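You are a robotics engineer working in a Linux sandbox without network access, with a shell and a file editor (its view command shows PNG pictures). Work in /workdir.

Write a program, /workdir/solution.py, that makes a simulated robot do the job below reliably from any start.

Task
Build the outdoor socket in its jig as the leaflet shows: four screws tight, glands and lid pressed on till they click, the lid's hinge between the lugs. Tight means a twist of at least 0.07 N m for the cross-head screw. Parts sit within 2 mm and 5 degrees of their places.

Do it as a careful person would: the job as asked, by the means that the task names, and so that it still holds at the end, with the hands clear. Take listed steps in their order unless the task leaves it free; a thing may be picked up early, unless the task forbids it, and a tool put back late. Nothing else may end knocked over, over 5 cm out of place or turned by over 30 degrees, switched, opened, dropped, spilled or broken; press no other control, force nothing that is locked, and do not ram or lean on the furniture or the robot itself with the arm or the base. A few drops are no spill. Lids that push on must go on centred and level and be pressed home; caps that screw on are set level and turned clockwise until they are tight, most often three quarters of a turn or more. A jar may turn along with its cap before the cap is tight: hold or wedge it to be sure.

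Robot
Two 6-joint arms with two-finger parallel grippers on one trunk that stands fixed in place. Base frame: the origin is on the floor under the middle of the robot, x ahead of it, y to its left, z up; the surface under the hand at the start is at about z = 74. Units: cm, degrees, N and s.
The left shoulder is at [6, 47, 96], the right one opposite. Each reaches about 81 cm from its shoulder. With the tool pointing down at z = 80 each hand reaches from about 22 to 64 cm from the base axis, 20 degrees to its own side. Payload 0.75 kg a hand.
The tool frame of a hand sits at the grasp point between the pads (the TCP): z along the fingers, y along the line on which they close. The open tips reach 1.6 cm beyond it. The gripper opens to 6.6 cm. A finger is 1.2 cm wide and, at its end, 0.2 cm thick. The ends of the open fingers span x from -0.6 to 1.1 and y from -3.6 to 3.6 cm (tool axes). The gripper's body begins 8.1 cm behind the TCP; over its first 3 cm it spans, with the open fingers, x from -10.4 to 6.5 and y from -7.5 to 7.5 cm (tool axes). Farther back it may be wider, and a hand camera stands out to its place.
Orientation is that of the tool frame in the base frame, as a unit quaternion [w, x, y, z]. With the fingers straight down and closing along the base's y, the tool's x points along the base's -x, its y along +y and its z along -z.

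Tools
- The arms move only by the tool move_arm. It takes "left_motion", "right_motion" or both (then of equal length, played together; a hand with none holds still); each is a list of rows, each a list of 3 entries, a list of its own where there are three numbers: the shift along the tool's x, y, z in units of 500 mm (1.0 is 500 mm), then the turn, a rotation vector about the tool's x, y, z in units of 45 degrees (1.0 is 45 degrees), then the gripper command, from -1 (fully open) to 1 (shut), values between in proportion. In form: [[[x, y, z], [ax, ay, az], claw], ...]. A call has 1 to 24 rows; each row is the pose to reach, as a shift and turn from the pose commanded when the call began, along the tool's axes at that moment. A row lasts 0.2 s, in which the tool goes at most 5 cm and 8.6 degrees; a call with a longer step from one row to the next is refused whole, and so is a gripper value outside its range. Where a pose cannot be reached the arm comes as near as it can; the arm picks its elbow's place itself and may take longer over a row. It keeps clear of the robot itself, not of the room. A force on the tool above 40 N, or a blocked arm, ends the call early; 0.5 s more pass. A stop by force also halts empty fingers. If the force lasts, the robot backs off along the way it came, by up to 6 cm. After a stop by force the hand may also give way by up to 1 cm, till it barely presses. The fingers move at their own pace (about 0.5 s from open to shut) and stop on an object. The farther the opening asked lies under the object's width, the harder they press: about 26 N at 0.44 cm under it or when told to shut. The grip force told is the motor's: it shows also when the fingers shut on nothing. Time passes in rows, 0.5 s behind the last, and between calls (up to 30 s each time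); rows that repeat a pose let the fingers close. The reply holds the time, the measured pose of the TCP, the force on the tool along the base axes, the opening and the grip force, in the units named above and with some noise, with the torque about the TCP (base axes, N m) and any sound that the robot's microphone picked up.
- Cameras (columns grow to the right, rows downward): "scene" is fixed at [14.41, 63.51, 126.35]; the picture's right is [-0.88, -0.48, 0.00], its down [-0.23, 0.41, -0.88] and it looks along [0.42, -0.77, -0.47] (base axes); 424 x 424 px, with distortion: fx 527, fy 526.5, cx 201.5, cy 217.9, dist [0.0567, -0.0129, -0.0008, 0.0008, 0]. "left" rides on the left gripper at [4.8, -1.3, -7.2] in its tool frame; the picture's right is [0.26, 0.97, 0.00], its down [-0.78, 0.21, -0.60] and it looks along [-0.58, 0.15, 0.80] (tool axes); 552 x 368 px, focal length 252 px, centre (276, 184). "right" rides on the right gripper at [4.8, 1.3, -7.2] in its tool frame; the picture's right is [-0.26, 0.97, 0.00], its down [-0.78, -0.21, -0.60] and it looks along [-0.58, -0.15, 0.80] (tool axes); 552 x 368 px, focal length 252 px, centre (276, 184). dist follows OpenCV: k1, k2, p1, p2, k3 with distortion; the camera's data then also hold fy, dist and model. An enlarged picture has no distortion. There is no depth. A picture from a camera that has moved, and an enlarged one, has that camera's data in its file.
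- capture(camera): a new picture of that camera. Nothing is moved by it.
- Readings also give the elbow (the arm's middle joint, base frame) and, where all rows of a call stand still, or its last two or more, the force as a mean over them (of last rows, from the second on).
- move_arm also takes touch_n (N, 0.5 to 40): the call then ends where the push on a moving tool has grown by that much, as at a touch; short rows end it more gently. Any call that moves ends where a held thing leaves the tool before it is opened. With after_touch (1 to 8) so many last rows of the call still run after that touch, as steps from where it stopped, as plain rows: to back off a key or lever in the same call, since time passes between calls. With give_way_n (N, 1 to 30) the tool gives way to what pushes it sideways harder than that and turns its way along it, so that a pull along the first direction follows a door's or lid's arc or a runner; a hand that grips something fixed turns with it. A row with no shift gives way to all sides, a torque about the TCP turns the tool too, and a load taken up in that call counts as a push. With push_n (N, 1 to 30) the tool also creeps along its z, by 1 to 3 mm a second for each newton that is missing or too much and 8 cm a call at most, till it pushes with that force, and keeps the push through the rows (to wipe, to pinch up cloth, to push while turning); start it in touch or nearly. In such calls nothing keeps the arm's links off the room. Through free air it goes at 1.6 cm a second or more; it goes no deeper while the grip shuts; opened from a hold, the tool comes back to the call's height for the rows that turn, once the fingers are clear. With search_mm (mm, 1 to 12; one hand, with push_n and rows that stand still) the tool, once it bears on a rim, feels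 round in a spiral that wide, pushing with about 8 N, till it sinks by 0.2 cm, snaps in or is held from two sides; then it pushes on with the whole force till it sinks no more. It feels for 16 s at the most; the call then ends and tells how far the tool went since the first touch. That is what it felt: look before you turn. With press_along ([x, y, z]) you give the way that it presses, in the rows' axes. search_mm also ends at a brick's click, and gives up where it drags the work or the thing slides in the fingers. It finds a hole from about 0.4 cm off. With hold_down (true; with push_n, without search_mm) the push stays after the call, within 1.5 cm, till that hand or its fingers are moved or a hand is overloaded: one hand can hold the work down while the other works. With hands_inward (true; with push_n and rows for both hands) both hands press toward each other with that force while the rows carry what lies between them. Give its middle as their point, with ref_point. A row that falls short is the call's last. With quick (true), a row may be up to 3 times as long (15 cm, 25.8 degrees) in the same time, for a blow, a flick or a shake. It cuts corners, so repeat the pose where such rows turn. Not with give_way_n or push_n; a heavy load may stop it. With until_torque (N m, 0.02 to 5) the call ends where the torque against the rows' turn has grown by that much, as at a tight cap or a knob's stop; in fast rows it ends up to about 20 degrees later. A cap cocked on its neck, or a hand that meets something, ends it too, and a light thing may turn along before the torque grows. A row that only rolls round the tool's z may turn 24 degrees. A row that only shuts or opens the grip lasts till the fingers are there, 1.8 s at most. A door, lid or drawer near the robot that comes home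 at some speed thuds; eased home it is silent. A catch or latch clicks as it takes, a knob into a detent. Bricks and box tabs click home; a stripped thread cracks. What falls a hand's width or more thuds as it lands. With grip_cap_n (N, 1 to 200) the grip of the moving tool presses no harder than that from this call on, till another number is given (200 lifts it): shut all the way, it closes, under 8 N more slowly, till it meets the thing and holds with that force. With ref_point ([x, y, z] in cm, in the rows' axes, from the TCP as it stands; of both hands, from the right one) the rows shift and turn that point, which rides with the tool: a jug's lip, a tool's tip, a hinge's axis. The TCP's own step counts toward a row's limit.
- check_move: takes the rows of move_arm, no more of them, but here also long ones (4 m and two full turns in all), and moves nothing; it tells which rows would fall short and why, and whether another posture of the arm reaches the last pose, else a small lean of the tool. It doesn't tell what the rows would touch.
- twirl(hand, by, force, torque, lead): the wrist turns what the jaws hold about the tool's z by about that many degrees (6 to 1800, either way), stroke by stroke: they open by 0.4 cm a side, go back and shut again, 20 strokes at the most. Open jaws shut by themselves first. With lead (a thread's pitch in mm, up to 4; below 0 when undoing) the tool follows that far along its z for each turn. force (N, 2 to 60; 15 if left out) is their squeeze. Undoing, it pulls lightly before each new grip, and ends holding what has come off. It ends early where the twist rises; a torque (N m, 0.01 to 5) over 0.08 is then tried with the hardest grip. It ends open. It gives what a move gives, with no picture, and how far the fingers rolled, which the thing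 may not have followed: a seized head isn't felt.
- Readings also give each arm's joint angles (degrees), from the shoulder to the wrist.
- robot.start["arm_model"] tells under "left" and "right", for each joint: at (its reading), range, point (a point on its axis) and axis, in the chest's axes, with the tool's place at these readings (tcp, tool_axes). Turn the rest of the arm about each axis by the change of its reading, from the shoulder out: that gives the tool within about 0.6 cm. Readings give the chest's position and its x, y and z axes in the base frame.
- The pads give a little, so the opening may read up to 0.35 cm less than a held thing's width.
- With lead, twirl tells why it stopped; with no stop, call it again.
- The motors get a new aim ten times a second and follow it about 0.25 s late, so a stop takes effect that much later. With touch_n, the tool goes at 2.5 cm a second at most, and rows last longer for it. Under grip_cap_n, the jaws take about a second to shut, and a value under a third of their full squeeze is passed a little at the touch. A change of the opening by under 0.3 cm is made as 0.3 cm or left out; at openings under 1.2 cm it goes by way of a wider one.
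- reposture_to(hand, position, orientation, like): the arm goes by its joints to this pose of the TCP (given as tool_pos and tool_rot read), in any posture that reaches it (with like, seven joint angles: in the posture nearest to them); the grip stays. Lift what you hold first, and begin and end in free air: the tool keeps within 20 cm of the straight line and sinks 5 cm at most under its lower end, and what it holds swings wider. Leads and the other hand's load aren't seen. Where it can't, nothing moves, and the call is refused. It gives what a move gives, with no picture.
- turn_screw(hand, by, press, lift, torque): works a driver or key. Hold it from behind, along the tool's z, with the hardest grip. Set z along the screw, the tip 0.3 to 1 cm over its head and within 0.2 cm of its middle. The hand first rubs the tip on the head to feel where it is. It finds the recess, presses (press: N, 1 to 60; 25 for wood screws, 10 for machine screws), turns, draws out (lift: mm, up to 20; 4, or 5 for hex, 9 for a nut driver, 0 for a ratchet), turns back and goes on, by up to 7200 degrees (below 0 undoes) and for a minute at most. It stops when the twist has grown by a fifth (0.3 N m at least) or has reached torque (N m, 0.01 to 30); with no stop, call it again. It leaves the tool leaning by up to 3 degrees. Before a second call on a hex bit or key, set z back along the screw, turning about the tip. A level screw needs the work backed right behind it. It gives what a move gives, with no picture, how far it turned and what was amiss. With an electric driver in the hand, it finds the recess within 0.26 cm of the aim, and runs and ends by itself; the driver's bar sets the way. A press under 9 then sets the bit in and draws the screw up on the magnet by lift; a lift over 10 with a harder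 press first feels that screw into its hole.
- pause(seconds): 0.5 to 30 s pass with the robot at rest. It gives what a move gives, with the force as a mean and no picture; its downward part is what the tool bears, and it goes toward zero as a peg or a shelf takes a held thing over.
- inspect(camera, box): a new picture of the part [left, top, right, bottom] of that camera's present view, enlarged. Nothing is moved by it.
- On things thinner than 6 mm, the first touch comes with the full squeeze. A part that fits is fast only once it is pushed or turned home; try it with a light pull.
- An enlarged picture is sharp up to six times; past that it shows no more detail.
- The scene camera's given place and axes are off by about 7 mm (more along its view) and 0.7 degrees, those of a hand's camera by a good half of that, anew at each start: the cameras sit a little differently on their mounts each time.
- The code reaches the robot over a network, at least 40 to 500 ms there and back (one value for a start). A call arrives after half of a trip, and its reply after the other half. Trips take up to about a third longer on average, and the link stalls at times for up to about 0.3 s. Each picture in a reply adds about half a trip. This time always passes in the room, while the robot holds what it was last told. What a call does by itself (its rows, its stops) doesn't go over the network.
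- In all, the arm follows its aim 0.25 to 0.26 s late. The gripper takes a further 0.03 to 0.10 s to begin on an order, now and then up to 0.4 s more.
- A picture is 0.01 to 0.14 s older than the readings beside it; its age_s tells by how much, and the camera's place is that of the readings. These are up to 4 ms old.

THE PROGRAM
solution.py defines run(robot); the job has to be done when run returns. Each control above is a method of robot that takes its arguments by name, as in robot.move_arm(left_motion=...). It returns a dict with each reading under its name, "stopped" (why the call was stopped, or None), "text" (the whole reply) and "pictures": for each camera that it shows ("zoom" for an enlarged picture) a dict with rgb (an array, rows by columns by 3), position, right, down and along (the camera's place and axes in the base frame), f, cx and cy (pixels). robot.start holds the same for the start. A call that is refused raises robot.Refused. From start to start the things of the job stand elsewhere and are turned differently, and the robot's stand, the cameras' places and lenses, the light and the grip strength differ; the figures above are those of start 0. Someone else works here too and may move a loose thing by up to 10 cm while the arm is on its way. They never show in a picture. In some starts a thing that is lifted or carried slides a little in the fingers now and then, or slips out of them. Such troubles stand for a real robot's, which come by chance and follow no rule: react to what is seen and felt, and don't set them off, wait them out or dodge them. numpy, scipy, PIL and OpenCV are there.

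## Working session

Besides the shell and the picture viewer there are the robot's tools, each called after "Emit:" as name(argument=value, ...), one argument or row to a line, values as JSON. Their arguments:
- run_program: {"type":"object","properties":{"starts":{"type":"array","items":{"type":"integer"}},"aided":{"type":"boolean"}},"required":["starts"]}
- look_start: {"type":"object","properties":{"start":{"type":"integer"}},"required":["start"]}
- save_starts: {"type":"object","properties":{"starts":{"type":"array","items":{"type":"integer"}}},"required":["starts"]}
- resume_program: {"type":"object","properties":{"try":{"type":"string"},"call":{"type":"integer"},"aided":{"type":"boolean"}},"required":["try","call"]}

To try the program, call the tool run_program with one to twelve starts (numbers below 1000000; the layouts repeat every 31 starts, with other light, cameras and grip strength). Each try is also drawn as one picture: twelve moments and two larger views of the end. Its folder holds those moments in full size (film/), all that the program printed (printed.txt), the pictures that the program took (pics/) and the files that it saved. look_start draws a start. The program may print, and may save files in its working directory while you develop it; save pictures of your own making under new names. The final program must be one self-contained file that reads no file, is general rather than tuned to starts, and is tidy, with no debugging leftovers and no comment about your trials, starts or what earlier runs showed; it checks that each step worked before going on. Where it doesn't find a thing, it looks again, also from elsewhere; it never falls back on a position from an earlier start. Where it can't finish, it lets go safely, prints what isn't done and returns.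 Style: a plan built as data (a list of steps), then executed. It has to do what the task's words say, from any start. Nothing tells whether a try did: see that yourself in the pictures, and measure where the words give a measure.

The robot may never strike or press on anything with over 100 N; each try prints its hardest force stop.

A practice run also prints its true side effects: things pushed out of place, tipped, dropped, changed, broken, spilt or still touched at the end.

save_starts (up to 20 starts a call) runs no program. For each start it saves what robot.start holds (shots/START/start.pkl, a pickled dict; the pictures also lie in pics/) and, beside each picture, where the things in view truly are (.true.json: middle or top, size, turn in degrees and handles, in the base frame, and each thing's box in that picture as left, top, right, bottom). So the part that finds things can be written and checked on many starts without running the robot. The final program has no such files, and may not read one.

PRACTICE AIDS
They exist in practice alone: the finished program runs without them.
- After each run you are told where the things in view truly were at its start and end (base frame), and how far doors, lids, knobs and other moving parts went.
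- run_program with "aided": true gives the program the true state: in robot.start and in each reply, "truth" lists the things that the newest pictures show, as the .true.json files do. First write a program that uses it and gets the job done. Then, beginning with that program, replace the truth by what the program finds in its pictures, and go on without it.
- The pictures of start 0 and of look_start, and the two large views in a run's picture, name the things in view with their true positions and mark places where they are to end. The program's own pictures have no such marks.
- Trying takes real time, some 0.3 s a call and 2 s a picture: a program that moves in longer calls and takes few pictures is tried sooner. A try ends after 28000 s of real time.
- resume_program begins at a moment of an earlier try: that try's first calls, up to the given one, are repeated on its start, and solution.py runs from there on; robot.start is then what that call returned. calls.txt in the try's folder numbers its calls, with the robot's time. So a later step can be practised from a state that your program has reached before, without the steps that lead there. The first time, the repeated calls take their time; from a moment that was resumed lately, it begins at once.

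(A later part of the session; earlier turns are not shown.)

Emit:
run_program(
  starts=[5,6,7,13,14,17,18,19,25,28,11,16],
  aided=true,
)

```text
start 5: the program ran to its end; ended at 1455 s after 865 calls; force stops 0; side effects: none; picture: runs/061_start5/film.png
truly, at the start (base frame, cm): large socket box middle [51.6, 8.7, 76.5], turned -56.0 degrees; terminal strip middle [65.2, 6.3, 74.7], turned 146.0 degrees; large gasket middle [43.1, 23.2, 75.4], turned -85.0 degrees; large socket insert middle [49.7, 36.6, 76.2], turned -87.0 degrees; large cable gland middle [46.0, -24.7, 75.5], turned 92.0 degrees; large cable gland middle [46.2, -31.9, 75.5], turned 92.0 degrees; large socket lid middle [57.0, 23.2, 74.6], turned -174.0 degrees; gasket rest middle [43.1, 23.2, 74.6], turned -85.0 degrees; electric cross screwdriver middle [59.8, -24.0, 89.9], turned -89.0 degrees; way bar (green end pushed in: it drives in; red: o middle [59.3, -24.0, 84.8], slid to 0.5 (shut -0.5, open 0.5); screw stand middle [44.1, -28.4, 74.6], turned -88.0 degrees; cross screwdriver middle [60.0, -32.4, 84.1], turned -89.0 degrees; electric cross screwdriver shaft middle [59.9, -24.0, 79.5], turned to -0.0 degrees (shut 0.0, open 360.0); spring clip middle [45.4, 43.4, 77.7], turned -90.0 degrees; tool block middle [60.0, -28.3, 77.5], turned -89.0 degrees
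truly, at the end (base frame, cm): large socket box middle [50.4, -5.0, 77.9], turned -90.0 degrees; terminal strip middle [50.3, -5.0, 76.4], turned 0.0 degrees; large gasket middle [50.4, -5.0, 80.5], turned -90.0 degrees; large socket insert middle [50.5, -5.0, 79.9], turned -90.0 degrees; large cable gland middle [50.4, -1.7, 77.3], turned 180.0 degrees; large cable gland middle [50.4, -8.3, 77.3], turned 0.0 degrees; cross-head screw middle [52.7, -2.7, 80.4], turned 176.0 degrees; cross-head screw middle [52.7, -7.3, 80.4], turned -122.0 degrees; cross-head screw middle [48.1, -2.7, 80.4], turned 163.0 degrees; cross-head screw middle [48.1, -7.3, 80.4], turned 166.0 degrees; large socket lid middle [50.4, -5.0, 81.6], turned -90.0 degrees; screw stand middle [44.1, -28.4, 74.6], turned -89.0 degrees; spring clip middle [45.3, 43.4, 77.7], turned -90.0 degrees; gasket rest middle [43.0, 23.1, 74.6], turned -85.0 degrees; electric cross screwdriver middle [59.7, -23.7, 89.9], turned -89.0 degrees; spring clip middle [45.4, 47.8, 77.7], turned -90.0 degrees
truly, parts that move: way bar (green end pushed in: it drives in; red: o slides from -5 (shut) to 5 (open) mm: 5 at the start, 5 to 5 on the way, 5 at the end; electric cross screwdriver shaft turns from 0 (shut) to 360 (open) degrees: -0 at the start, -9473.5 to -0 on the way, -9472.6 at the end
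ALL DONE

start 6: the program ran to its end; ended at 0 s after 0 calls; force stops 0; side effects: none; picture: runs/061_start6/film.png
truly, at the start (base frame, cm): large socket box middle [51.3, 11.2, 76.5], turned 176.0 degrees; terminal strip middle [39.4, 8.5, 74.7], turned -20.0 degrees; large gasket middle [35.2, 23.2, 75.4], turned -61.0 degrees; large socket insert middle [62.7, 8.0, 76.2], turned 77.0 degrees; large cable gland middle [40.0, -16.5, 75.5], turned 105.0 degrees; large cable gland middle [41.9, -23.4, 75.5], turned 105.0 degrees; cross-head screw middle [35.5, -15.8, 75.2], turned 105.0 degrees; cross-head screw middle [36.4, -19.3, 75.2], turned 105.0 degrees; cross-head screw middle [37.4, -22.8, 75.2], turned 105.0 degrees; cross-head screw middle [38.3, -26.2, 75.2], turned 105.0 degrees; large socket lid middle [61.5, 21.3, 74.6], turned 141.0 degrees; screw stand middle [39.1, -20.6, 74.6], turned -75.0 degrees; gasket rest middle [35.2, 23.2, 74.6], turned -61.0 degrees; electric cross screwdriver middle [65.1, -25.2, 89.9], turned -120.0 degrees; cross screwdriver middle [61.0, -32.5, 84.1], turned -120.0 degrees; way bar (green end pushed in: it drives in; red: o middle [64.7, -25.0, 84.8], slid to 0.5 (shut -0.5, open 0.5)
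truly, at the end (base frame, cm): large socket box middle [51.3, 11.2, 76.5], turned 176.0 degrees; terminal strip middle [39.4, 8.5, 74.7], turned -20.0 degrees; large gasket middle [35.2, 23.2, 75.4], turned -61.0 degrees; large socket insert middle [62.7, 8.0, 76.2], turned 77.0 degrees; large cable gland middle [40.0, -16.5, 75.5], turned 105.0 degrees; large cable gland middle [41.9, -23.4, 75.5], turned 105.0 degrees; cross-head screw middle [35.5, -15.8, 75.2], turned 105.0 degrees; cross-head screw middle [36.4, -19.3, 75.2], turned 105.0 degrees; cross-head screw middle [37.4, -22.8, 75.2], turned 105.0 degrees; cross-head screw middle [38.3, -26.2, 75.2], turned 105.0 degrees; large socket lid middle [61.5, 21.3, 74.6], turned 141.0 degrees; screw stand middle [39.1, -20.6, 74.6], turned -75.0 degrees; gasket rest middle [35.2, 23.2, 74.6], turned -61.0 degrees; electric cross screwdriver middle [65.1, -25.2, 89.9], turned -120.0 degrees; cross screwdriver middle [61.0, -32.5, 84.1], turned -120.0 degrees; way bar (green end pushed in: it drives in; red: o middle [64.7, -25.0, 84.8], slid to 0.5 (shut -0.5, open 0.5)
truly, parts that move: way bar (green end pushed in: it drives in; red: o slides from -5 (shut) to 5 (open) mm: 5 at the start, 5 to 5 on the way, 5 at the end
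CRASH her)
    ~~~~~~~~~^^^^^^^
  File "solution.py", line 1275, in park
    if norm(arm.off(T)) > 4:
            ~~~~~~~^^^
  File "solution.py", line 748, in off
    return apply(self.T, point) - apply(T, point)
                 ^^^^^^
  File "solution.py", line 670, in T
    return self.tool(self.q)
           ~~~~~~~~~^^^^^^^^
  File "solution.py", line 689, in tool
    return self.true_links(q)[0]
           ~~~~~~~~~~~~~~~^^^
  File "solution.py", line 685, in true_links
    T, points, axes = self.links(q + self.errors[:6])
                      ~~~~~~~~~~^^^^^^^^^^^^^^^^^^^^^
  File "solution.py", line 674, in links
    base = about(2, q[0])
RecursionError: maximum recursion depth exceeded

start 7: the program ran to its end; ended at 934 s after 600 calls; force stops 0; side effects: none; picture: runs/061_start7/film.png
truly, at the start (base frame, cm): large socket box middle [46.7, 11.4, 76.5], turned -57.0 degrees; terminal strip middle [32.0, 15.6, 74.7], turned -89.0 degrees; large gasket middle [37.9, 23.6, 75.4], turned -89.0 degrees; large socket insert middle [58.7, -6.4, 76.3], turned 58.0 degrees; large cable gland middle [41.8, -17.9, 75.5], turned 60.0 degrees; large cable gland middle [38.2, -24.2, 75.5], turned 60.0 degrees; cross-head screw middle [39.1, -14.3, 75.2], turned 60.0 degrees; cross-head screw middle [37.3, -17.4, 75.2], turned 60.0 degrees; cross-head screw middle [35.5, -20.5, 75.2], turned 60.0 degrees; cross-head screw middle [33.6, -23.6, 75.2], turned 60.0 degrees; large socket lid middle [48.4, 24.6, 74.6], turned -127.0 degrees; screw stand middle [38.2, -20.1, 74.6], turned -120.0 degrees; electric cross screwdriver middle [59.7, -25.3, 89.9], turned -68.0 degrees; way bar (green end pushed in: it drives in; red: o middle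 [59.3, -25.5, 84.8], slid to 0.5 (shut -0.5, open 0.5); gasket rest middle [37.9, 23.6, 74.6], turned -89.0 degrees; electric cross screwdriver shaft middle [59.7, -25.3, 79.5], turned to -0.0 degrees (shut 0.0, open 360.0)
truly, at the end (base frame, cm): large socket box middle [50.4, -5.0, 77.9], turned -91.0 degrees; terminal strip middle [32.2, 15.8, 75.7], turned 180.0 degrees; large gasket middle [37.9, 23.6, 75.4], turned -89.0 degrees; large socket insert middle [58.7, -6.4, 76.3], turned 58.0 degrees; large cable gland middle [41.8, -17.9, 75.5], turned 60.0 degrees; large cable gland middle [38.2, -24.2, 75.5], turned 60.0 degrees; cross-head screw middle [39.1, -14.3, 75.2], turned 60.0 degrees; cross-head screw middle [37.3, -17.4, 75.2], turned 60.0 degrees; cross-head screw middle [35.5, -20.5, 75.2], turned 60.0 degrees; cross-head screw middle [33.6, -23.6, 75.2], turned 60.0 degrees; large socket lid middle [48.4, 24.6, 74.6], turned -127.0 degrees; gasket rest middle [37.9, 23.6, 74.6], turned -89.0 degrees; screw stand middle [38.2, -20.1, 74.6], turned -120.0 degrees; electric cross screwdriver middle [59.7, -25.3, 89.9], turned -68.0 degrees; spring clip middle [45.4, 43.4, 77.7], turned -90.0 degrees; way bar (green end pushed in: it drives in; red: o middle [59.3, -25.5, 84.8], slid to 0.5 (shut -0.5, open 0.5)
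truly, parts that move: way bar (green end pushed in: it drives in; red: o slides from -5 (shut) to 5 (open) mm: 5 at the start, 5 to 5 on the way, 5 at the end; electric cross screwdriver shaft turns from 0 (shut) to 360 (open) degrees: -0 at the start, -0 to -0 on the way, -0 at the end
TROUBLE in 4 lay the terminal strip into the box : could not find the terminal strip
TROUBLE in 4 lay the terminal strip into the box : could not find the terminal strip
TROUBLE in 4 lay the terminal strip into the box : could not find the terminal strip
TROUBLE in 4 lay the terminal strip into the box : could not find the terminal strip
TROUBLE in 4 lay the terminal strip into the box : could not find the terminal strip
TROUBLE in 4 lay the terminal strip into the box : could not find the terminal strip
TROUBLE in 4 lay the terminal strip into the box : could not find the terminal strip

start 13: the program ran to its end; ended at 0 s after 0 calls; force stops 0; side effects: none; picture: runs/061_start13/film.png
truly, at the start (base frame, cm): large socket box middle [50.4, 9.2, 76.5], turned -70.0 degrees; terminal strip middle [34.0, 29.6, 74.7], turned -116.0 degrees; large gasket middle [39.8, 19.0, 75.4], turned -82.0 degrees; large socket insert middle [38.8, 6.7, 76.2], turned 143.0 degrees; large cable gland middle [47.0, -19.9, 75.5], turned 86.0 degrees; large cable gland middle [46.5, -27.0, 75.5], turned 86.0 degrees; cross-head screw middle [42.9, -17.8, 75.2], turned 86.0 degrees; cross-head screw middle [42.7, -21.3, 75.2], turned 86.0 degrees; cross-head screw middle [42.4, -24.9, 75.2], turned 86.0 degrees; cross-head screw middle [42.2, -28.5, 75.2], turned 86.0 degrees; large socket lid middle [62.4, 15.6, 74.6], turned 136.0 degrees; screw stand middle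 [44.7, -23.4, 74.6], turned -94.0 degrees; electric cross screwdriver middle [61.2, -19.1, 89.9], turned -90.0 degrees; gasket rest middle [39.8, 19.0, 74.6], turned -82.0 degrees; way bar (green end pushed in: it drives in; red: o middle [60.7, -19.1, 84.8], slid to 0.5 (shut -0.5, open 0.5); cross screwdriver middle [61.3, -27.4, 84.1], turned -90.0 degrees
truly, at the end (base frame, cm): large socket box middle [50.4, 9.2, 76.5], turned -70.0 degrees; terminal strip middle [34.0, 29.6, 74.7], turned -116.0 degrees; large gasket middle [39.8, 19.0, 75.4], turned -82.0 degrees; large socket insert middle [38.8, 6.7, 76.2], turned 143.0 degrees; large cable gland middle [47.0, -19.9, 75.5], turned 86.0 degrees; large cable gland middle [46.5, -27.0, 75.5], turned 86.0 degrees; cross-head screw middle [42.9, -17.8, 75.2], turned 86.0 degrees; cross-head screw middle [42.7, -21.3, 75.2], turned 86.0 degrees; cross-head screw middle [42.4, -24.9, 75.2], turned 86.0 degrees; cross-head screw middle [42.2, -28.5, 75.2], turned 86.0 degrees; large socket lid middle [62.4, 15.6, 74.6], turned 136.0 degrees; screw stand middle [44.7, -23.4, 74.6], turned -94.0 degrees; electric cross screwdriver middle [61.2, -19.1, 89.9], turned -90.0 degrees; gasket rest middle [39.8, 19.0, 74.6], turned -82.0 degrees; way bar (green end pushed in: it drives in; red: o middle [60.7, -19.1, 84.8], slid to 0.5 (shut -0.5, open 0.5); cross screwdriver middle [61.3, -27.4, 84.1], turned -90.0 degrees
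truly, parts that move: way bar (green end pushed in: it drives in; red: o slides from -5 (shut) to 5 (open) mm: 5 at the start, 5 to 5 on the way, 5 at the end
CRASH her)
    ~~~~~~~~~^^^^^^^
  File "solution.py", line 1275, in park
    if norm(arm.off(T)) > 4:
            ~~~~~~~^^^
  File "solution.py", line 748, in off
    return apply(self.T, point) - apply(T, point)
                 ^^^^^^
  File "solution.py", line 670, in T
    return self.tool(self.q)
           ~~~~~~~~~^^^^^^^^
  File "solution.py", line 689, in tool
    return self.true_links(q)[0]
           ~~~~~~~~~~~~~~~^^^
  File "solution.py", line 685, in true_links
    T, points, axes = self.links(q + self.errors[:6])
                      ~~~~~~~~~~^^^^^^^^^^^^^^^^^^^^^
  File "solution.py", line 674, in links
    base = about(2, q[0])
RecursionError: maximum recursion depth exceeded

start 14: the program ran to its end; ended at 0 s after 0 calls; force stops 0; side effects: none; picture: runs/061_start14/film.png
truly, at the start (base frame, cm): large socket box middle [37.6, 3.3, 76.5], turned 36.0 degrees; terminal strip middle [58.9, 5.9, 74.7], turned -68.0 degrees; large gasket middle [46.7, 27.1, 75.4], turned -81.0 degrees; large socket insert middle [39.5, 16.9, 76.2], turned 11.0 degrees; large cable gland middle [41.5, -18.2, 75.5], turned 64.0 degrees; large cable gland middle [38.3, -24.6, 75.5], turned 64.0 degrees; large socket lid middle [56.8, 17.2, 74.6], turned -67.0 degrees; gasket rest middle [46.7, 27.1, 74.6], turned -81.0 degrees; screw stand middle [38.0, -20.6, 74.6], turned -116.0 degrees; electric cross screwdriver middle [62.0, -20.3, 89.9], turned -89.0 degrees; spring clip middle [45.4, 43.4, 77.7], turned -90.0 degrees; way bar (green end pushed in: it drives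 in; red: o middle [61.5, -20.3, 84.8], slid to 0.5 (shut -0.5, open 0.5); spring clip middle [45.4, 47.8, 77.7], turned -90.0 degrees; cross screwdriver middle [62.3, -28.6, 84.1], turned -89.0 degrees
truly, at the end (base frame, cm): large socket box middle [37.6, 3.3, 76.5], turned 36.0 degrees; terminal strip middle [58.9, 5.9, 74.7], turned -68.0 degrees; large gasket middle [46.7, 27.1, 75.4], turned -81.0 degrees; large socket insert middle [39.5, 16.9, 76.2], turned 11.0 degrees; large cable gland middle [41.5, -18.2, 75.5], turned 64.0 degrees; large cable gland middle [38.3, -24.6, 75.5], turned 64.0 degrees; large socket lid middle [56.8, 17.2, 74.6], turned -67.0 degrees; gasket rest middle [46.7, 27.1, 74.6], turned -81.0 degrees; screw stand middle [38.0, -20.6, 74.6], turned -116.0 degrees; electric cross screwdriver middle [62.0, -20.3, 89.9], turned -89.0 degrees; spring clip middle [45.4, 43.4, 77.7], turned -90.0 degrees; way bar (green end pushed in: it drives in; red: o middle [61.5, -20.3, 84.8], slid to 0.5 (shut -0.5, open 0.5); spring clip middle [45.4, 47.8, 77.7], turned -90.0 degrees; cross screwdriver middle [62.3, -28.6, 84.1], turned -89.0 degrees
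truly, parts that move: way bar (green end pushed in: it drives in; red: o slides from -5 (shut) to 5 (open) mm: 5 at the start, 5 to 5 on the way, 5 at the end
CRASH her)
    ~~~~~~~~~^^^^^^^
  File "solution.py", line 1275, in park
    if norm(arm.off(T)) > 4:
            ~~~~~~~^^^
  File "solution.py", line 748, in off
    return apply(self.T, point) - apply(T, point)
                 ^^^^^^
  File "solution.py", line 670, in T
    return self.tool(self.q)
           ~~~~~~~~~^^^^^^^^
  File "solution.py", line 689, in tool
    return self.true_links(q)[0]
           ~~~~~~~~~~~~~~~^^^
  File "solution.py", line 685, in true_links
    T, points, axes = self.links(q + self.errors[:6])
                      ~~~~~~~~~~^^^^^^^^^^^^^^^^^^^^^
  File "solution.py", line 674, in links
    base = about(2, q[0])
RecursionError: maximum recursion depth exceeded

start 17: the program ran to its end; ended at 0 s after 0 calls; force stops 0; side effects: none; picture: runs/061_start17/film.png
truly, at the start (base frame, cm): large socket box middle [37.1, 7.0, 76.5], turned 173.0 degrees; terminal strip middle [36.0, -5.3, 74.7], turned -89.0 degrees; large gasket middle [38.4, 21.4, 75.4], turned -92.0 degrees; large socket insert middle [25.8, 16.9, 76.2], turned 119.0 degrees; large cable gland middle [42.0, -23.5, 75.5], turned 86.0 degrees; large cable gland middle [41.6, -30.7, 75.5], turned 86.0 degrees; cross-head screw middle [38.0, -21.4, 75.2], turned 86.0 degrees; cross-head screw middle [37.7, -25.0, 75.2], turned 86.0 degrees; cross-head screw middle [37.5, -28.6, 75.2], turned 86.0 degrees; cross-head screw middle [37.3, -32.2, 75.2], turned 86.0 degrees; large socket lid middle [52.9, 19.7, 74.6], turned 172.0 degrees; gasket rest middle [38.4, 21.4, 74.6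], turned -92.0 degrees; screw stand middle [39.8, -27.1, 74.6], turned -94.0 degrees; electric cross screwdriver middle [63.1, -25.4, 89.9], turned -110.0 degrees; way bar (green end pushed in: it drives in; red: o middle [62.6, -25.2, 84.8], slid to 0.5 (shut -0.5, open 0.5); cross screwdriver middle [60.3, -33.3, 84.1], turned -110.0 degrees
truly, at the end (base frame, cm): large socket box middle [37.1, 7.0, 76.5], turned 173.0 degrees; terminal strip middle [36.0, -5.3, 74.7], turned -89.0 degrees; large gasket middle [38.4, 21.4, 75.4], turned -92.0 degrees; large socket insert middle [25.8, 16.9, 76.2], turned 119.0 degrees; large cable gland middle [42.0, -23.5, 75.5], turned 86.0 degrees; large cable gland middle [41.6, -30.7, 75.5], turned 86.0 degrees; cross-head screw middle [38.0, -21.4, 75.2], turned 86.0 degrees; cross-head screw middle [37.7, -25.0, 75.2], turned 86.0 degrees; cross-head screw middle [37.5, -28.6, 75.2], turned 86.0 degrees; cross-head screw middle [37.3, -32.2, 75.2], turned 86.0 degrees; large socket lid middle [52.9, 19.7, 74.6], turned 172.0 degrees; gasket rest middle [38.4, 21.4, 74.6], turned -92.0 degrees; screw stand middle [39.8, -27.1, 74.6], turned -94.0 degrees; electric cross screwdriver middle [63.1, -25.4, 89.9], turned -110.0 degrees; way bar (green end pushed in: it drives in; red: o middle [62.6, -25.2, 84.8], slid to 0.5 (shut -0.5, open 0.5); cross screwdriver middle [60.3, -33.3, 84.1], turned -110.0 degrees
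truly, parts that move: way bar (green end pushed in: it drives in; red: o slides from -5 (shut) to 5 (open) mm: 5 at the start, 5 to 5 on the way, 5 at the end
CRASH her)
    ~~~~~~~~~^^^^^^^
  File "solution.py", line 1275, in park
    if norm(arm.off(T)) > 4:
            ~~~~~~~^^^
  File "solution.py", line 748, in off
    return apply(self.T, point) - apply(T, point)
                 ^^^^^^
  File "solution.py", line 670, in T
    return self.tool(self.q)
           ~~~~~~~~~^^^^^^^^
  File "solution.py", line 689, in tool
    return self.true_links(q)[0]
           ~~~~~~~~~~~~~~~^^^
  File "solution.py", line 685, in true_links
    T, points, axes = self.links(q + self.errors[:6])
                      ~~~~~~~~~~^^^^^^^^^^^^^^^^^^^^^
  File "solution.py", line 674, in links
    base = about(2, q[0])
RecursionError: maximum recursion depth exceeded

start 18: the program ran to its end; ended at 0 s after 0 calls; force stops 0; side effects: none; picture: runs/061_start18/film.png
truly, at the start (base frame, cm): large socket box middle [41.2, 9.0, 76.5], turned 131.0 degrees; terminal strip middle [38.4, -3.5, 74.7], turned 76.0 degrees; large gasket middle [44.5, 32.6, 75.4], turned -95.0 degrees; large socket insert middle [36.5, -11.1, 76.2], turned 169.0 degrees; large cable gland middle [45.9, -25.0, 75.5], turned 96.0 degrees; large cable gland middle [46.6, -32.2, 75.5], turned 96.0 degrees; cross-head screw middle [41.6, -23.6, 75.2], turned 96.0 degrees; cross-head screw middle [41.9, -27.2, 75.2], turned 96.0 degrees; large socket lid middle [46.6, 22.0, 74.6], turned 105.0 degrees; electric cross screwdriver middle [60.5, -20.8, 89.9], turned -88.0 degrees; way bar (green end pushed in: it drives in; red: o middle [60.0, -20.8, 84.8], slid to 0.5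 (shut -0.5, open 0.5); screw stand middle [44.3, -28.9, 74.6], turned -84.0 degrees; cross screwdriver middle [60.8, -29.1, 84.1], turned -88.0 degrees; electric cross screwdriver shaft middle [60.5, -20.8, 79.5], turned to -0.0 degrees (shut 0.0, open 360.0); tool block middle [60.7, -25.0, 77.5], turned -88.0 degrees; gasket rest middle [44.5, 32.6, 74.6], turned -95.0 degrees
truly, at the end (base frame, cm): large socket box middle [41.2, 9.0, 76.5], turned 131.0 degrees; terminal strip middle [38.4, -3.5, 74.7], turned 76.0 degrees; large gasket middle [44.5, 32.6, 75.4], turned -95.0 degrees; large socket insert middle [36.5, -11.1, 76.2], turned 169.0 degrees; large cable gland middle [45.9, -25.0, 75.5], turned 96.0 degrees; large cable gland middle [46.6, -32.2, 75.5], turned 96.0 degrees; cross-head screw middle [41.6, -23.6, 75.2], turned 96.0 degrees; cross-head screw middle [41.9, -27.2, 75.2], turned 96.0 degrees; large socket lid middle [46.6, 22.0, 74.6], turned 105.0 degrees; electric cross screwdriver middle [60.5, -20.8, 89.9], turned -88.0 degrees; way bar (green end pushed in: it drives in; red: o middle [60.0, -20.8, 84.8], slid to 0.5 (shut -0.5, open 0.5); screw stand middle [44.3, -28.9, 74.6], turned -84.0 degrees; cross screwdriver middle [60.8, -29.1, 84.1], turned -88.0 degrees; electric cross screwdriver shaft middle [60.5, -20.8, 79.5], turned to -0.0 degrees (shut 0.0, open 360.0); tool block middle [60.7, -25.0, 77.5], turned -88.0 degrees; gasket rest middle [44.5, 32.6, 74.6], turned -95.0 degrees
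truly, parts that move: way bar (green end pushed in: it drives in; red: o slides from -5 (shut) to 5 (open) mm: 5 at the start, 5 to 5 on the way, 5 at the end; electric cross screwdriver shaft turns from 0 (shut) to 360 (open) degrees: -0 at the start, -0 to -0 on the way, -0 at the end
CRASH her)
    ~~~~~~~~~^^^^^^^
  File "solution.py", line 1275, in park
    if norm(arm.off(T)) > 4:
            ~~~~~~~^^^
  File "solution.py", line 748, in off
    return apply(self.T, point) - apply(T, point)
                 ^^^^^^
  File "solution.py", line 670, in T
    return self.tool(self.q)
           ~~~~~~~~~^^^^^^^^
  File "solution.py", line 689, in tool
    return self.true_links(q)[0]
           ~~~~~~~~~~~~~~~^^^
  File "solution.py", line 685, in true_links
    T, points, axes = self.links(q + self.errors[:6])
                      ~~~~~~~~~~^^^^^^^^^^^^^^^^^^^^^
  File "solution.py", line 674, in links
    base = about(2, q[0])
RecursionError: maximum recursion depth exceeded

start 19: the program ran to its end; ended at 1926 s after 1062 calls; force stops 0; side effects: none; picture: runs/061_start19/film.png
truly, at the start (base frame, cm): large socket box middle [39.6, 9.2, 76.5], turned 72.0 degrees; terminal strip middle [50.0, 10.8, 74.7], turned -69.0 degrees; large gasket middle [43.9, 32.4, 75.4], turned -105.0 degrees; large socket insert middle [34.0, -5.7, 76.2], turned 160.0 degrees; large cable gland middle [45.4, -20.5, 75.5], turned 60.0 degrees; large cable gland middle [41.9, -26.7, 75.5], turned 60.0 degrees; cross-head screw middle [42.7, -16.8, 75.2], turned 60.0 degrees; cross-head screw middle [40.9, -20.0, 75.2], turned 60.0 degrees; cross-head screw middle [39.1, -23.1, 75.2], turned 60.0 degrees; cross-head screw middle [37.3, -26.2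, 75.2], turned 60.0 degrees; large socket lid middle [61.8, 6.3, 74.6], turned -27.0 degrees; electric cross screwdriver middle [60.0, -21.7, 89.9], turned -86.0 degrees; way bar (green end pushed in: it drives in; red: o middle [59.5, -21.7, 84.8], slid to 0.5 (shut -0.5, open 0.5); screw stand middle [41.9, -22.7, 74.6], turned -120.0 degrees; cross screwdriver middle [60.8, -30.0, 84.1], turned -86.0 degrees; electric cross screwdriver shaft middle [60.1, -21.7, 79.5], turned to -0.0 degrees (shut 0.0, open 360.0)
truly, at the end (base frame, cm): large socket box middle [50.4, -5.1, 77.9], turned 90.0 degrees; terminal strip middle [50.4, -5.1, 76.4], turned 0.0 degrees; large gasket middle [50.4, -5.0, 80.5], turned 90.0 degrees; large socket insert middle [50.5, -5.0, 79.9], turned -90.0 degrees; large cable gland middle [50.4, -1.8, 77.3], turned 0.0 degrees; large cable gland middle [50.4, -8.3, 77.3], turned 180.0 degrees; cross-head screw middle [52.7, -2.8, 80.4], turned -62.0 degrees; cross-head screw middle [52.7, -7.3, 80.4], turned -145.0 degrees; cross-head screw middle [48.1, -2.8, 80.4], turned 135.0 degrees; cross-head screw middle [48.1, -7.3, 80.4], turned 32.0 degrees; large socket lid middle [50.4, -5.0, 81.6], turned -90.0 degrees; screw stand middle [41.9, -22.4, 74.6], turned -120.0 degrees; gasket rest middle [43.8, 32.4, 74.6], turned -105.0 degrees; spring clip middle [45.4, 43.4, 77.7], turned -90.0 degrees; electric cross screwdriver middle [60.0, -21.5, 89.9], turned -86.0 degrees; spring clip middle [45.4, 47.8, 77.7], turned -90.0 degrees
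truly, parts that move: way bar (green end pushed in: it drives in; red: o slides from -5 (shut) to 5 (open) mm: 5 at the start, 5 to 5 on the way, 5 at the end; electric cross screwdriver shaft turns from 0 (shut) to 360 (open) degrees: -0 at the start, -9566.4 to 3.3 on the way, -9566.4 at the end
TROUBLE in 6 press in the right gland : there is no free way for the right arm
ALL DONE

start 25: the program ran to its end; ended at 1751 s after 1027 calls; force stops 0; side effects: none; picture: runs/061_start25/film.png
truly, at the start (base frame, cm): large socket box middle [51.8, 8.9, 76.5], turned -174.0 degrees; terminal strip middle [60.3, 31.5, 74.7], turned 93.0 degrees; large gasket middle [44.5, 21.1, 75.4], turned -106.0 degrees; large socket insert middle [41.5, -3.8, 76.2], turned -93.0 degrees; large cable gland middle [49.1, -19.0, 75.5], turned 74.0 degrees; large cable gland middle [47.0, -26.0, 75.5], turned 74.0 degrees; cross-head screw middle [45.5, -16.1, 75.2], turned 74.0 degrees; cross-head screw middle [44.5, -19.6, 75.2], turned 74.0 degrees; cross-head screw middle [43.5, -23.0, 75.2], turned 74.0 degrees; cross-head screw middle [42.5, -26.5, 75.2], turned 74.0 degrees; large socket lid middle [63.4, 8.3, 74.6], turned 158.0 degrees; screw stand middle [46.1, -22.0, 74.6], turned -106.0 degrees; electric cross screwdriver middle [62.5, -26.0, 89.9], turned -91.0 degrees; way bar (green end pushed in: it drives in; red: o middle [62.0, -26.0, 84.8], slid to 0.5 (shut -0.5, open 0.5); cross screwdriver middle [62.5, -34.3, 84.1], turned -91.0 degrees; electric cross screwdriver shaft middle [62.6, -26.0, 79.5], turned to -0.0 degrees (shut 0.0, open 360.0)
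truly, at the end (base frame, cm): large socket box middle [55.4, -5.0, 77.9], turned -90.0 degrees; terminal strip middle [55.4, -5.0, 76.4], turned -179.0 degrees; large gasket middle [55.4, -5.0, 80.5], turned 90.0 degrees; large socket insert middle [55.6, -5.0, 79.9], turned -90.0 degrees; large cable gland middle [55.4, -1.8, 77.3], turned 0.0 degrees; large cable gland middle [55.4, -8.3, 77.3], turned 0.0 degrees; cross-head screw middle [57.7, -2.7, 80.4], turned -52.0 degrees; cross-head screw middle [57.7, -7.3, 80.4], turned -121.0 degrees; cross-head screw middle [53.1, -2.7, 80.4], turned 179.0 degrees; cross-head screw middle [53.1, -7.3, 80.4], turned -167.0 degrees; large socket lid middle [55.4, -5.0, 81.6], turned -89.0 degrees; gasket rest middle [44.4, 21.0, 74.6], turned -106.0 degrees; screw stand middle [46.1, -22.1, 74.6], turned -105.0 degrees; electric cross screwdriver middle [62.8, -25.8, 89.9], turned -79.0 degrees; spring clip middle [50.4, 43.4, 77.7], turned -90.0 degrees; cross screwdriver middle [62.5, -34.3, 84.1], turned -91.0 degrees
truly, parts that move: way bar (green end pushed in: it drives in; red: o slides from -5 (shut) to 5 (open) mm: 5 at the start, 5 to 5 on the way, 5 at the end; electric cross screwdriver shaft turns from 0 (shut) to 360 (open) degrees: -0 at the start, -9797.9 to -0 on the way, -9797.9 at the end
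ALL DONE

start 28: the program ran to its end; ended at 1630 s after 972 calls; force stops 0; side effects: none; picture: runs/061_start28/film.png
truly, at the start (base frame, cm): large socket box middle [37.1, 14.8, 76.5], turned 170.0 degrees; terminal strip middle [49.7, 19.9, 74.7], turned -126.0 degrees; large gasket middle [51.5, 31.0, 75.4], turned -114.0 degrees; large socket insert middle [62.2, 7.6, 76.2], turned 164.0 degrees; large cable gland middle [54.9, -20.3, 75.5], turned 93.0 degrees; large cable gland middle [55.3, -27.5, 75.5], turned 93.0 degrees; cross-head screw middle [50.6, -18.8, 75.2], turned 93.0 degrees; cross-head screw middle [50.8, -22.3, 75.2], turned 93.0 degrees; cross-head screw middle [51.0, -25.9, 75.2], turned 93.0 degrees; large socket lid middle [66.5, 21.1, 74.6], turned -119.0 degrees; screw stand middle [53.1, -24.1, 74.6], turned -87.0 degrees; electric cross screwdriver middle [65.9, -22.8, 89.9], turned -93.0 degrees; way bar (green end pushed in: it drives in; red: o middle [65.5, -22.8, 84.8], slid to 0.5 (shut -0.5, open 0.5); cross screwdriver middle [65.6, -31.1, 84.1], turned -93.0 degrees; electric cross screwdriver shaft middle [66.0, -22.8, 79.5], turned to -0.0 degrees (shut 0.0, open 360.0); tool block middle [65.8, -27.0, 77.5], turned -93.0 degrees
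truly, at the end (base frame, cm): large socket box middle [55.4, -5.0, 77.9], turned 90.0 degrees; terminal strip middle [55.4, -5.0, 76.4], turned -180.0 degrees; large gasket middle [55.4, -5.0, 80.5], turned 90.0 degrees; large socket insert middle [55.6, -5.0, 79.9], turned -90.0 degrees; large cable gland middle [55.4, -1.8, 77.3], turned 0.0 degrees; large cable gland middle [55.4, -8.3, 77.3], turned 0.0 degrees; cross-head screw middle [57.7, -2.8, 80.4], turned -64.0 degrees; cross-head screw middle [57.7, -7.3, 80.4], turned -85.0 degrees; cross-head screw middle [53.2, -2.8, 80.4], turned -129.0 degrees; cross-head screw middle [53.2, -7.3, 80.4], turned -44.0 degrees; large socket lid middle [55.4, -5.0, 81.6], turned -90.0 degrees; spring clip middle [50.4, 43.4, 77.7], turned -90.0 degrees; gasket rest middle [51.4, 30.9, 74.6], turned -114.0 degrees; spring clip middle [50.4, 47.8, 77.7], turned -90.0 degrees; screw stand middle [53.2, -24.0, 74.6], turned -87.0 degrees; electric cross screwdriver middle [66.0, -22.7, 89.9], turned -79.0 degrees
truly, parts that move: way bar (green end pushed in: it drives in; red: o slides from -5 (shut) to 5 (open) mm: 5 at the start, 5 to 5 on the way, 5 at the end; electric cross screwdriver shaft turns from 0 (shut) to 360 (open) degrees: -0 at the start, -9691.2 to -0 on the way, -9691.2 at the end
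ALL DONE

start 11: the program ran to its end; ended at 1522 s after 921 calls; force stops 0; side effects: none; picture: runs/061_start11/film.png
truly, at the start (base frame, cm): large socket box middle [48.7, 5.1, 76.5], turned -105.0 degrees; terminal strip middle [37.7, 18.6, 74.7], turned 130.0 degrees; large gasket middle [47.0, 23.8, 75.4], turned -66.0 degrees; large socket insert middle [39.4, -22.7, 76.2], turned -21.0 degrees; large cable gland middle [54.1, -24.4, 75.5], turned 87.0 degrees; large cable gland middle [53.7, -31.5, 75.5], turned 87.0 degrees; cross-head screw middle [50.0, -22.3, 75.2], turned 87.0 degrees; cross-head screw middle [49.8, -25.9, 75.2], turned 87.0 degrees; cross-head screw middle [49.6, -29.5, 75.2], turned 87.0 degrees; cross-head screw middle [49.4, -33.1, 75.2], turned 87.0 degrees; large socket lid middle [59.5, 15.1, 74.6], turned 176.0 degrees; electric cross screwdriver middle [62.1, -27.5, 89.9], turned -90.0 degrees; way bar (green end pushed in: it drives in; red: o middle [61.6, -27.5, 84.8], slid to 0.5 (shut -0.5, open 0.5); screw stand middle [51.9, -27.9, 74.6], turned -93.0 degrees; gasket rest middle [47.0, 23.8, 74.6], turned -66.0 degrees; cross screwdriver middle [62.2, -35.8, 84.1], turned -90.0 degrees
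truly, at the end (base frame, cm): large socket box middle [50.4, -10.0, 77.9], turned -90.0 degrees; terminal strip middle [50.4, -10.0, 76.4], turned 180.0 degrees; large gasket middle [50.4, -10.0, 80.5], turned -90.0 degrees; large socket insert middle [50.5, -10.0, 79.9], turned -90.0 degrees; large cable gland middle [50.4, -6.8, 77.3], turned 0.0 degrees; large cable gland middle [50.4, -13.3, 77.3], turned 0.0 degrees; cross-head screw middle [52.7, -7.8, 80.4], turned -78.0 degrees; cross-head screw middle [52.7, -12.3, 80.4], turned -63.0 degrees; cross-head screw middle [48.1, -7.8, 80.4], turned -131.0 degrees; cross-head screw middle [48.1, -12.3, 80.4], turned -113.0 degrees; large socket lid middle [50.4, -10.0, 81.6], turned -91.0 degrees; spring clip middle [45.4, 38.4, 77.7], turned -90.0 degrees; spring clip middle [45.4, 42.8, 77.7], turned -90.0 degrees; gasket rest middle [46.9, 23.8, 74.6], turned -67.0 degrees; pillar thumb nut middle [45.4, 47.2, 76.7], turned 90.0 degrees; electric cross screwdriver middle [62.2, -27.3, 89.9], turned -88.0 degrees
truly, parts that move: way bar (green end pushed in: it drives in; red: o slides from -5 (shut) to 5 (open) mm: 5 at the start, 5 to 5 on the way, 5 at the end; electric cross screwdriver shaft turns from 0 (shut) to 360 (open) degrees: -0 at the start, -9828.1 to 1 on the way, -9828.1 at the end
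ALL DONE

start 16: the program ran to its end; ended at 2613 s after 1557 calls; force stops 0; side effects: none; picture: runs/061_start16/film.png
truly, at the start (base frame, cm): large socket box middle [30.8, 3.9, 76.5], turned 41.0 degrees; terminal strip middle [50.5, 17.3, 74.7], turned -91.0 degrees; large gasket middle [38.2, 30.4, 75.4], turned -73.0 degrees; large socket insert middle [59.6, -10.0, 76.2], turned 35.0 degrees; large cable gland middle [43.3, -19.3, 75.5], turned 69.0 degrees; large cable gland middle [40.7, -26.1, 75.5], turned 69.0 degrees; cross-head screw middle [40.0, -16.2, 75.2], turned 69.0 degrees; cross-head screw middle [38.7, -19.5, 75.2], turned 69.0 degrees; cross-head screw middle [37.4, -22.9, 75.2], turned 69.0 degrees; cross-head screw middle [36.2, -26.3, 75.2], turned 69.0 degrees; large socket lid middle [55.9, 9.6, 74.6], turned 80.0 degrees; electric cross screwdriver middle [58.7, -22.6, 89.9], turned -78.0 degrees; way bar (green end pushed in: it drives in; red: o middle [58.2, -22.7, 84.8], slid to 0.5 (shut -0.5, open 0.5); screw stand middle [40.1, -22.1, 74.6], turned -111.0 degrees; cross screwdriver middle [60.6, -30.8, 84.1], turned -78.0 degrees; gasket rest middle [38.2, 30.4, 74.6], turned -73.0 degrees
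truly, at the end (base frame, cm): large socket box middle [50.5, -4.9, 77.9], turned -90.0 degrees; terminal strip middle [50.5, -4.9, 76.4], turned 0.0 degrees; large gasket middle [38.2, 30.4, 75.4], turned -73.0 degrees; large socket insert middle [59.6, -10.0, 76.2], turned 35.0 degrees; large cable gland middle [43.3, -19.3, 75.5], turned 69.0 degrees; large cable gland middle [40.7, -26.1, 75.5], turned 69.0 degrees; cross-head screw middle [38.7, -19.5, 75.2], turned 69.0 degrees; cross-head screw middle [37.4, -22.9, 75.2], turned 69.0 degrees; cross-head screw middle [36.2, -26.3, 75.2], turned 69.0 degrees; large socket lid middle [55.9, 9.6, 74.6], turned 80.0 degrees; gasket rest middle [38.2, 30.4, 74.6], turned -73.0 degrees; screw stand middle [40.1, -22.1, 74.6], turned -111.0 degrees; electric cross screwdriver middle [59.1, -22.3, 89.9], turned -74.0 degrees; spring clip middle [45.4, 43.4, 77.7], turned -90.0 degrees; spring clip middle [45.4, 47.8, 77.7], turned -90.0 degrees; way bar (green end pushed in: it drives in; red: o middle [58.5, -22.5, 84.9], slid to 0.5 (shut -0.5, open 0.5)
truly, parts that move: way bar (green end pushed in: it drives in; red: o slides from -5 (shut) to 5 (open) mm: 5 at the start, 5 to 5 on the way, 5 at the end; electric cross screwdriver shaft turns from 0 (shut) to 360 (open) degrees: -0 at the start, -132.1 to 4.2 on the way, -132.1 at the end
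TROUBLE in 5 get the terminal strip into its pocket : the terminal strip does not drop into its pocket
TROUBLE in 5 get the terminal strip into its pocket : the terminal strip does not drop into its pocket
TROUBLE in 5 get the terminal strip into its pocket : the terminal strip does not drop into its pocket
TROUBLE in 5 get the terminal strip into its pocket : the terminal strip does not drop into its pocket
TROUBLE in 5 get the terminal strip into its pocket : the terminal strip does not drop into its pocket
TROUBLE in 5 get the terminal strip into its pocket : the terminal strip does not drop into its pocket
TROUBLE in 5 get the terminal strip into its pocket : the terminal strip does not drop into its pocket
```

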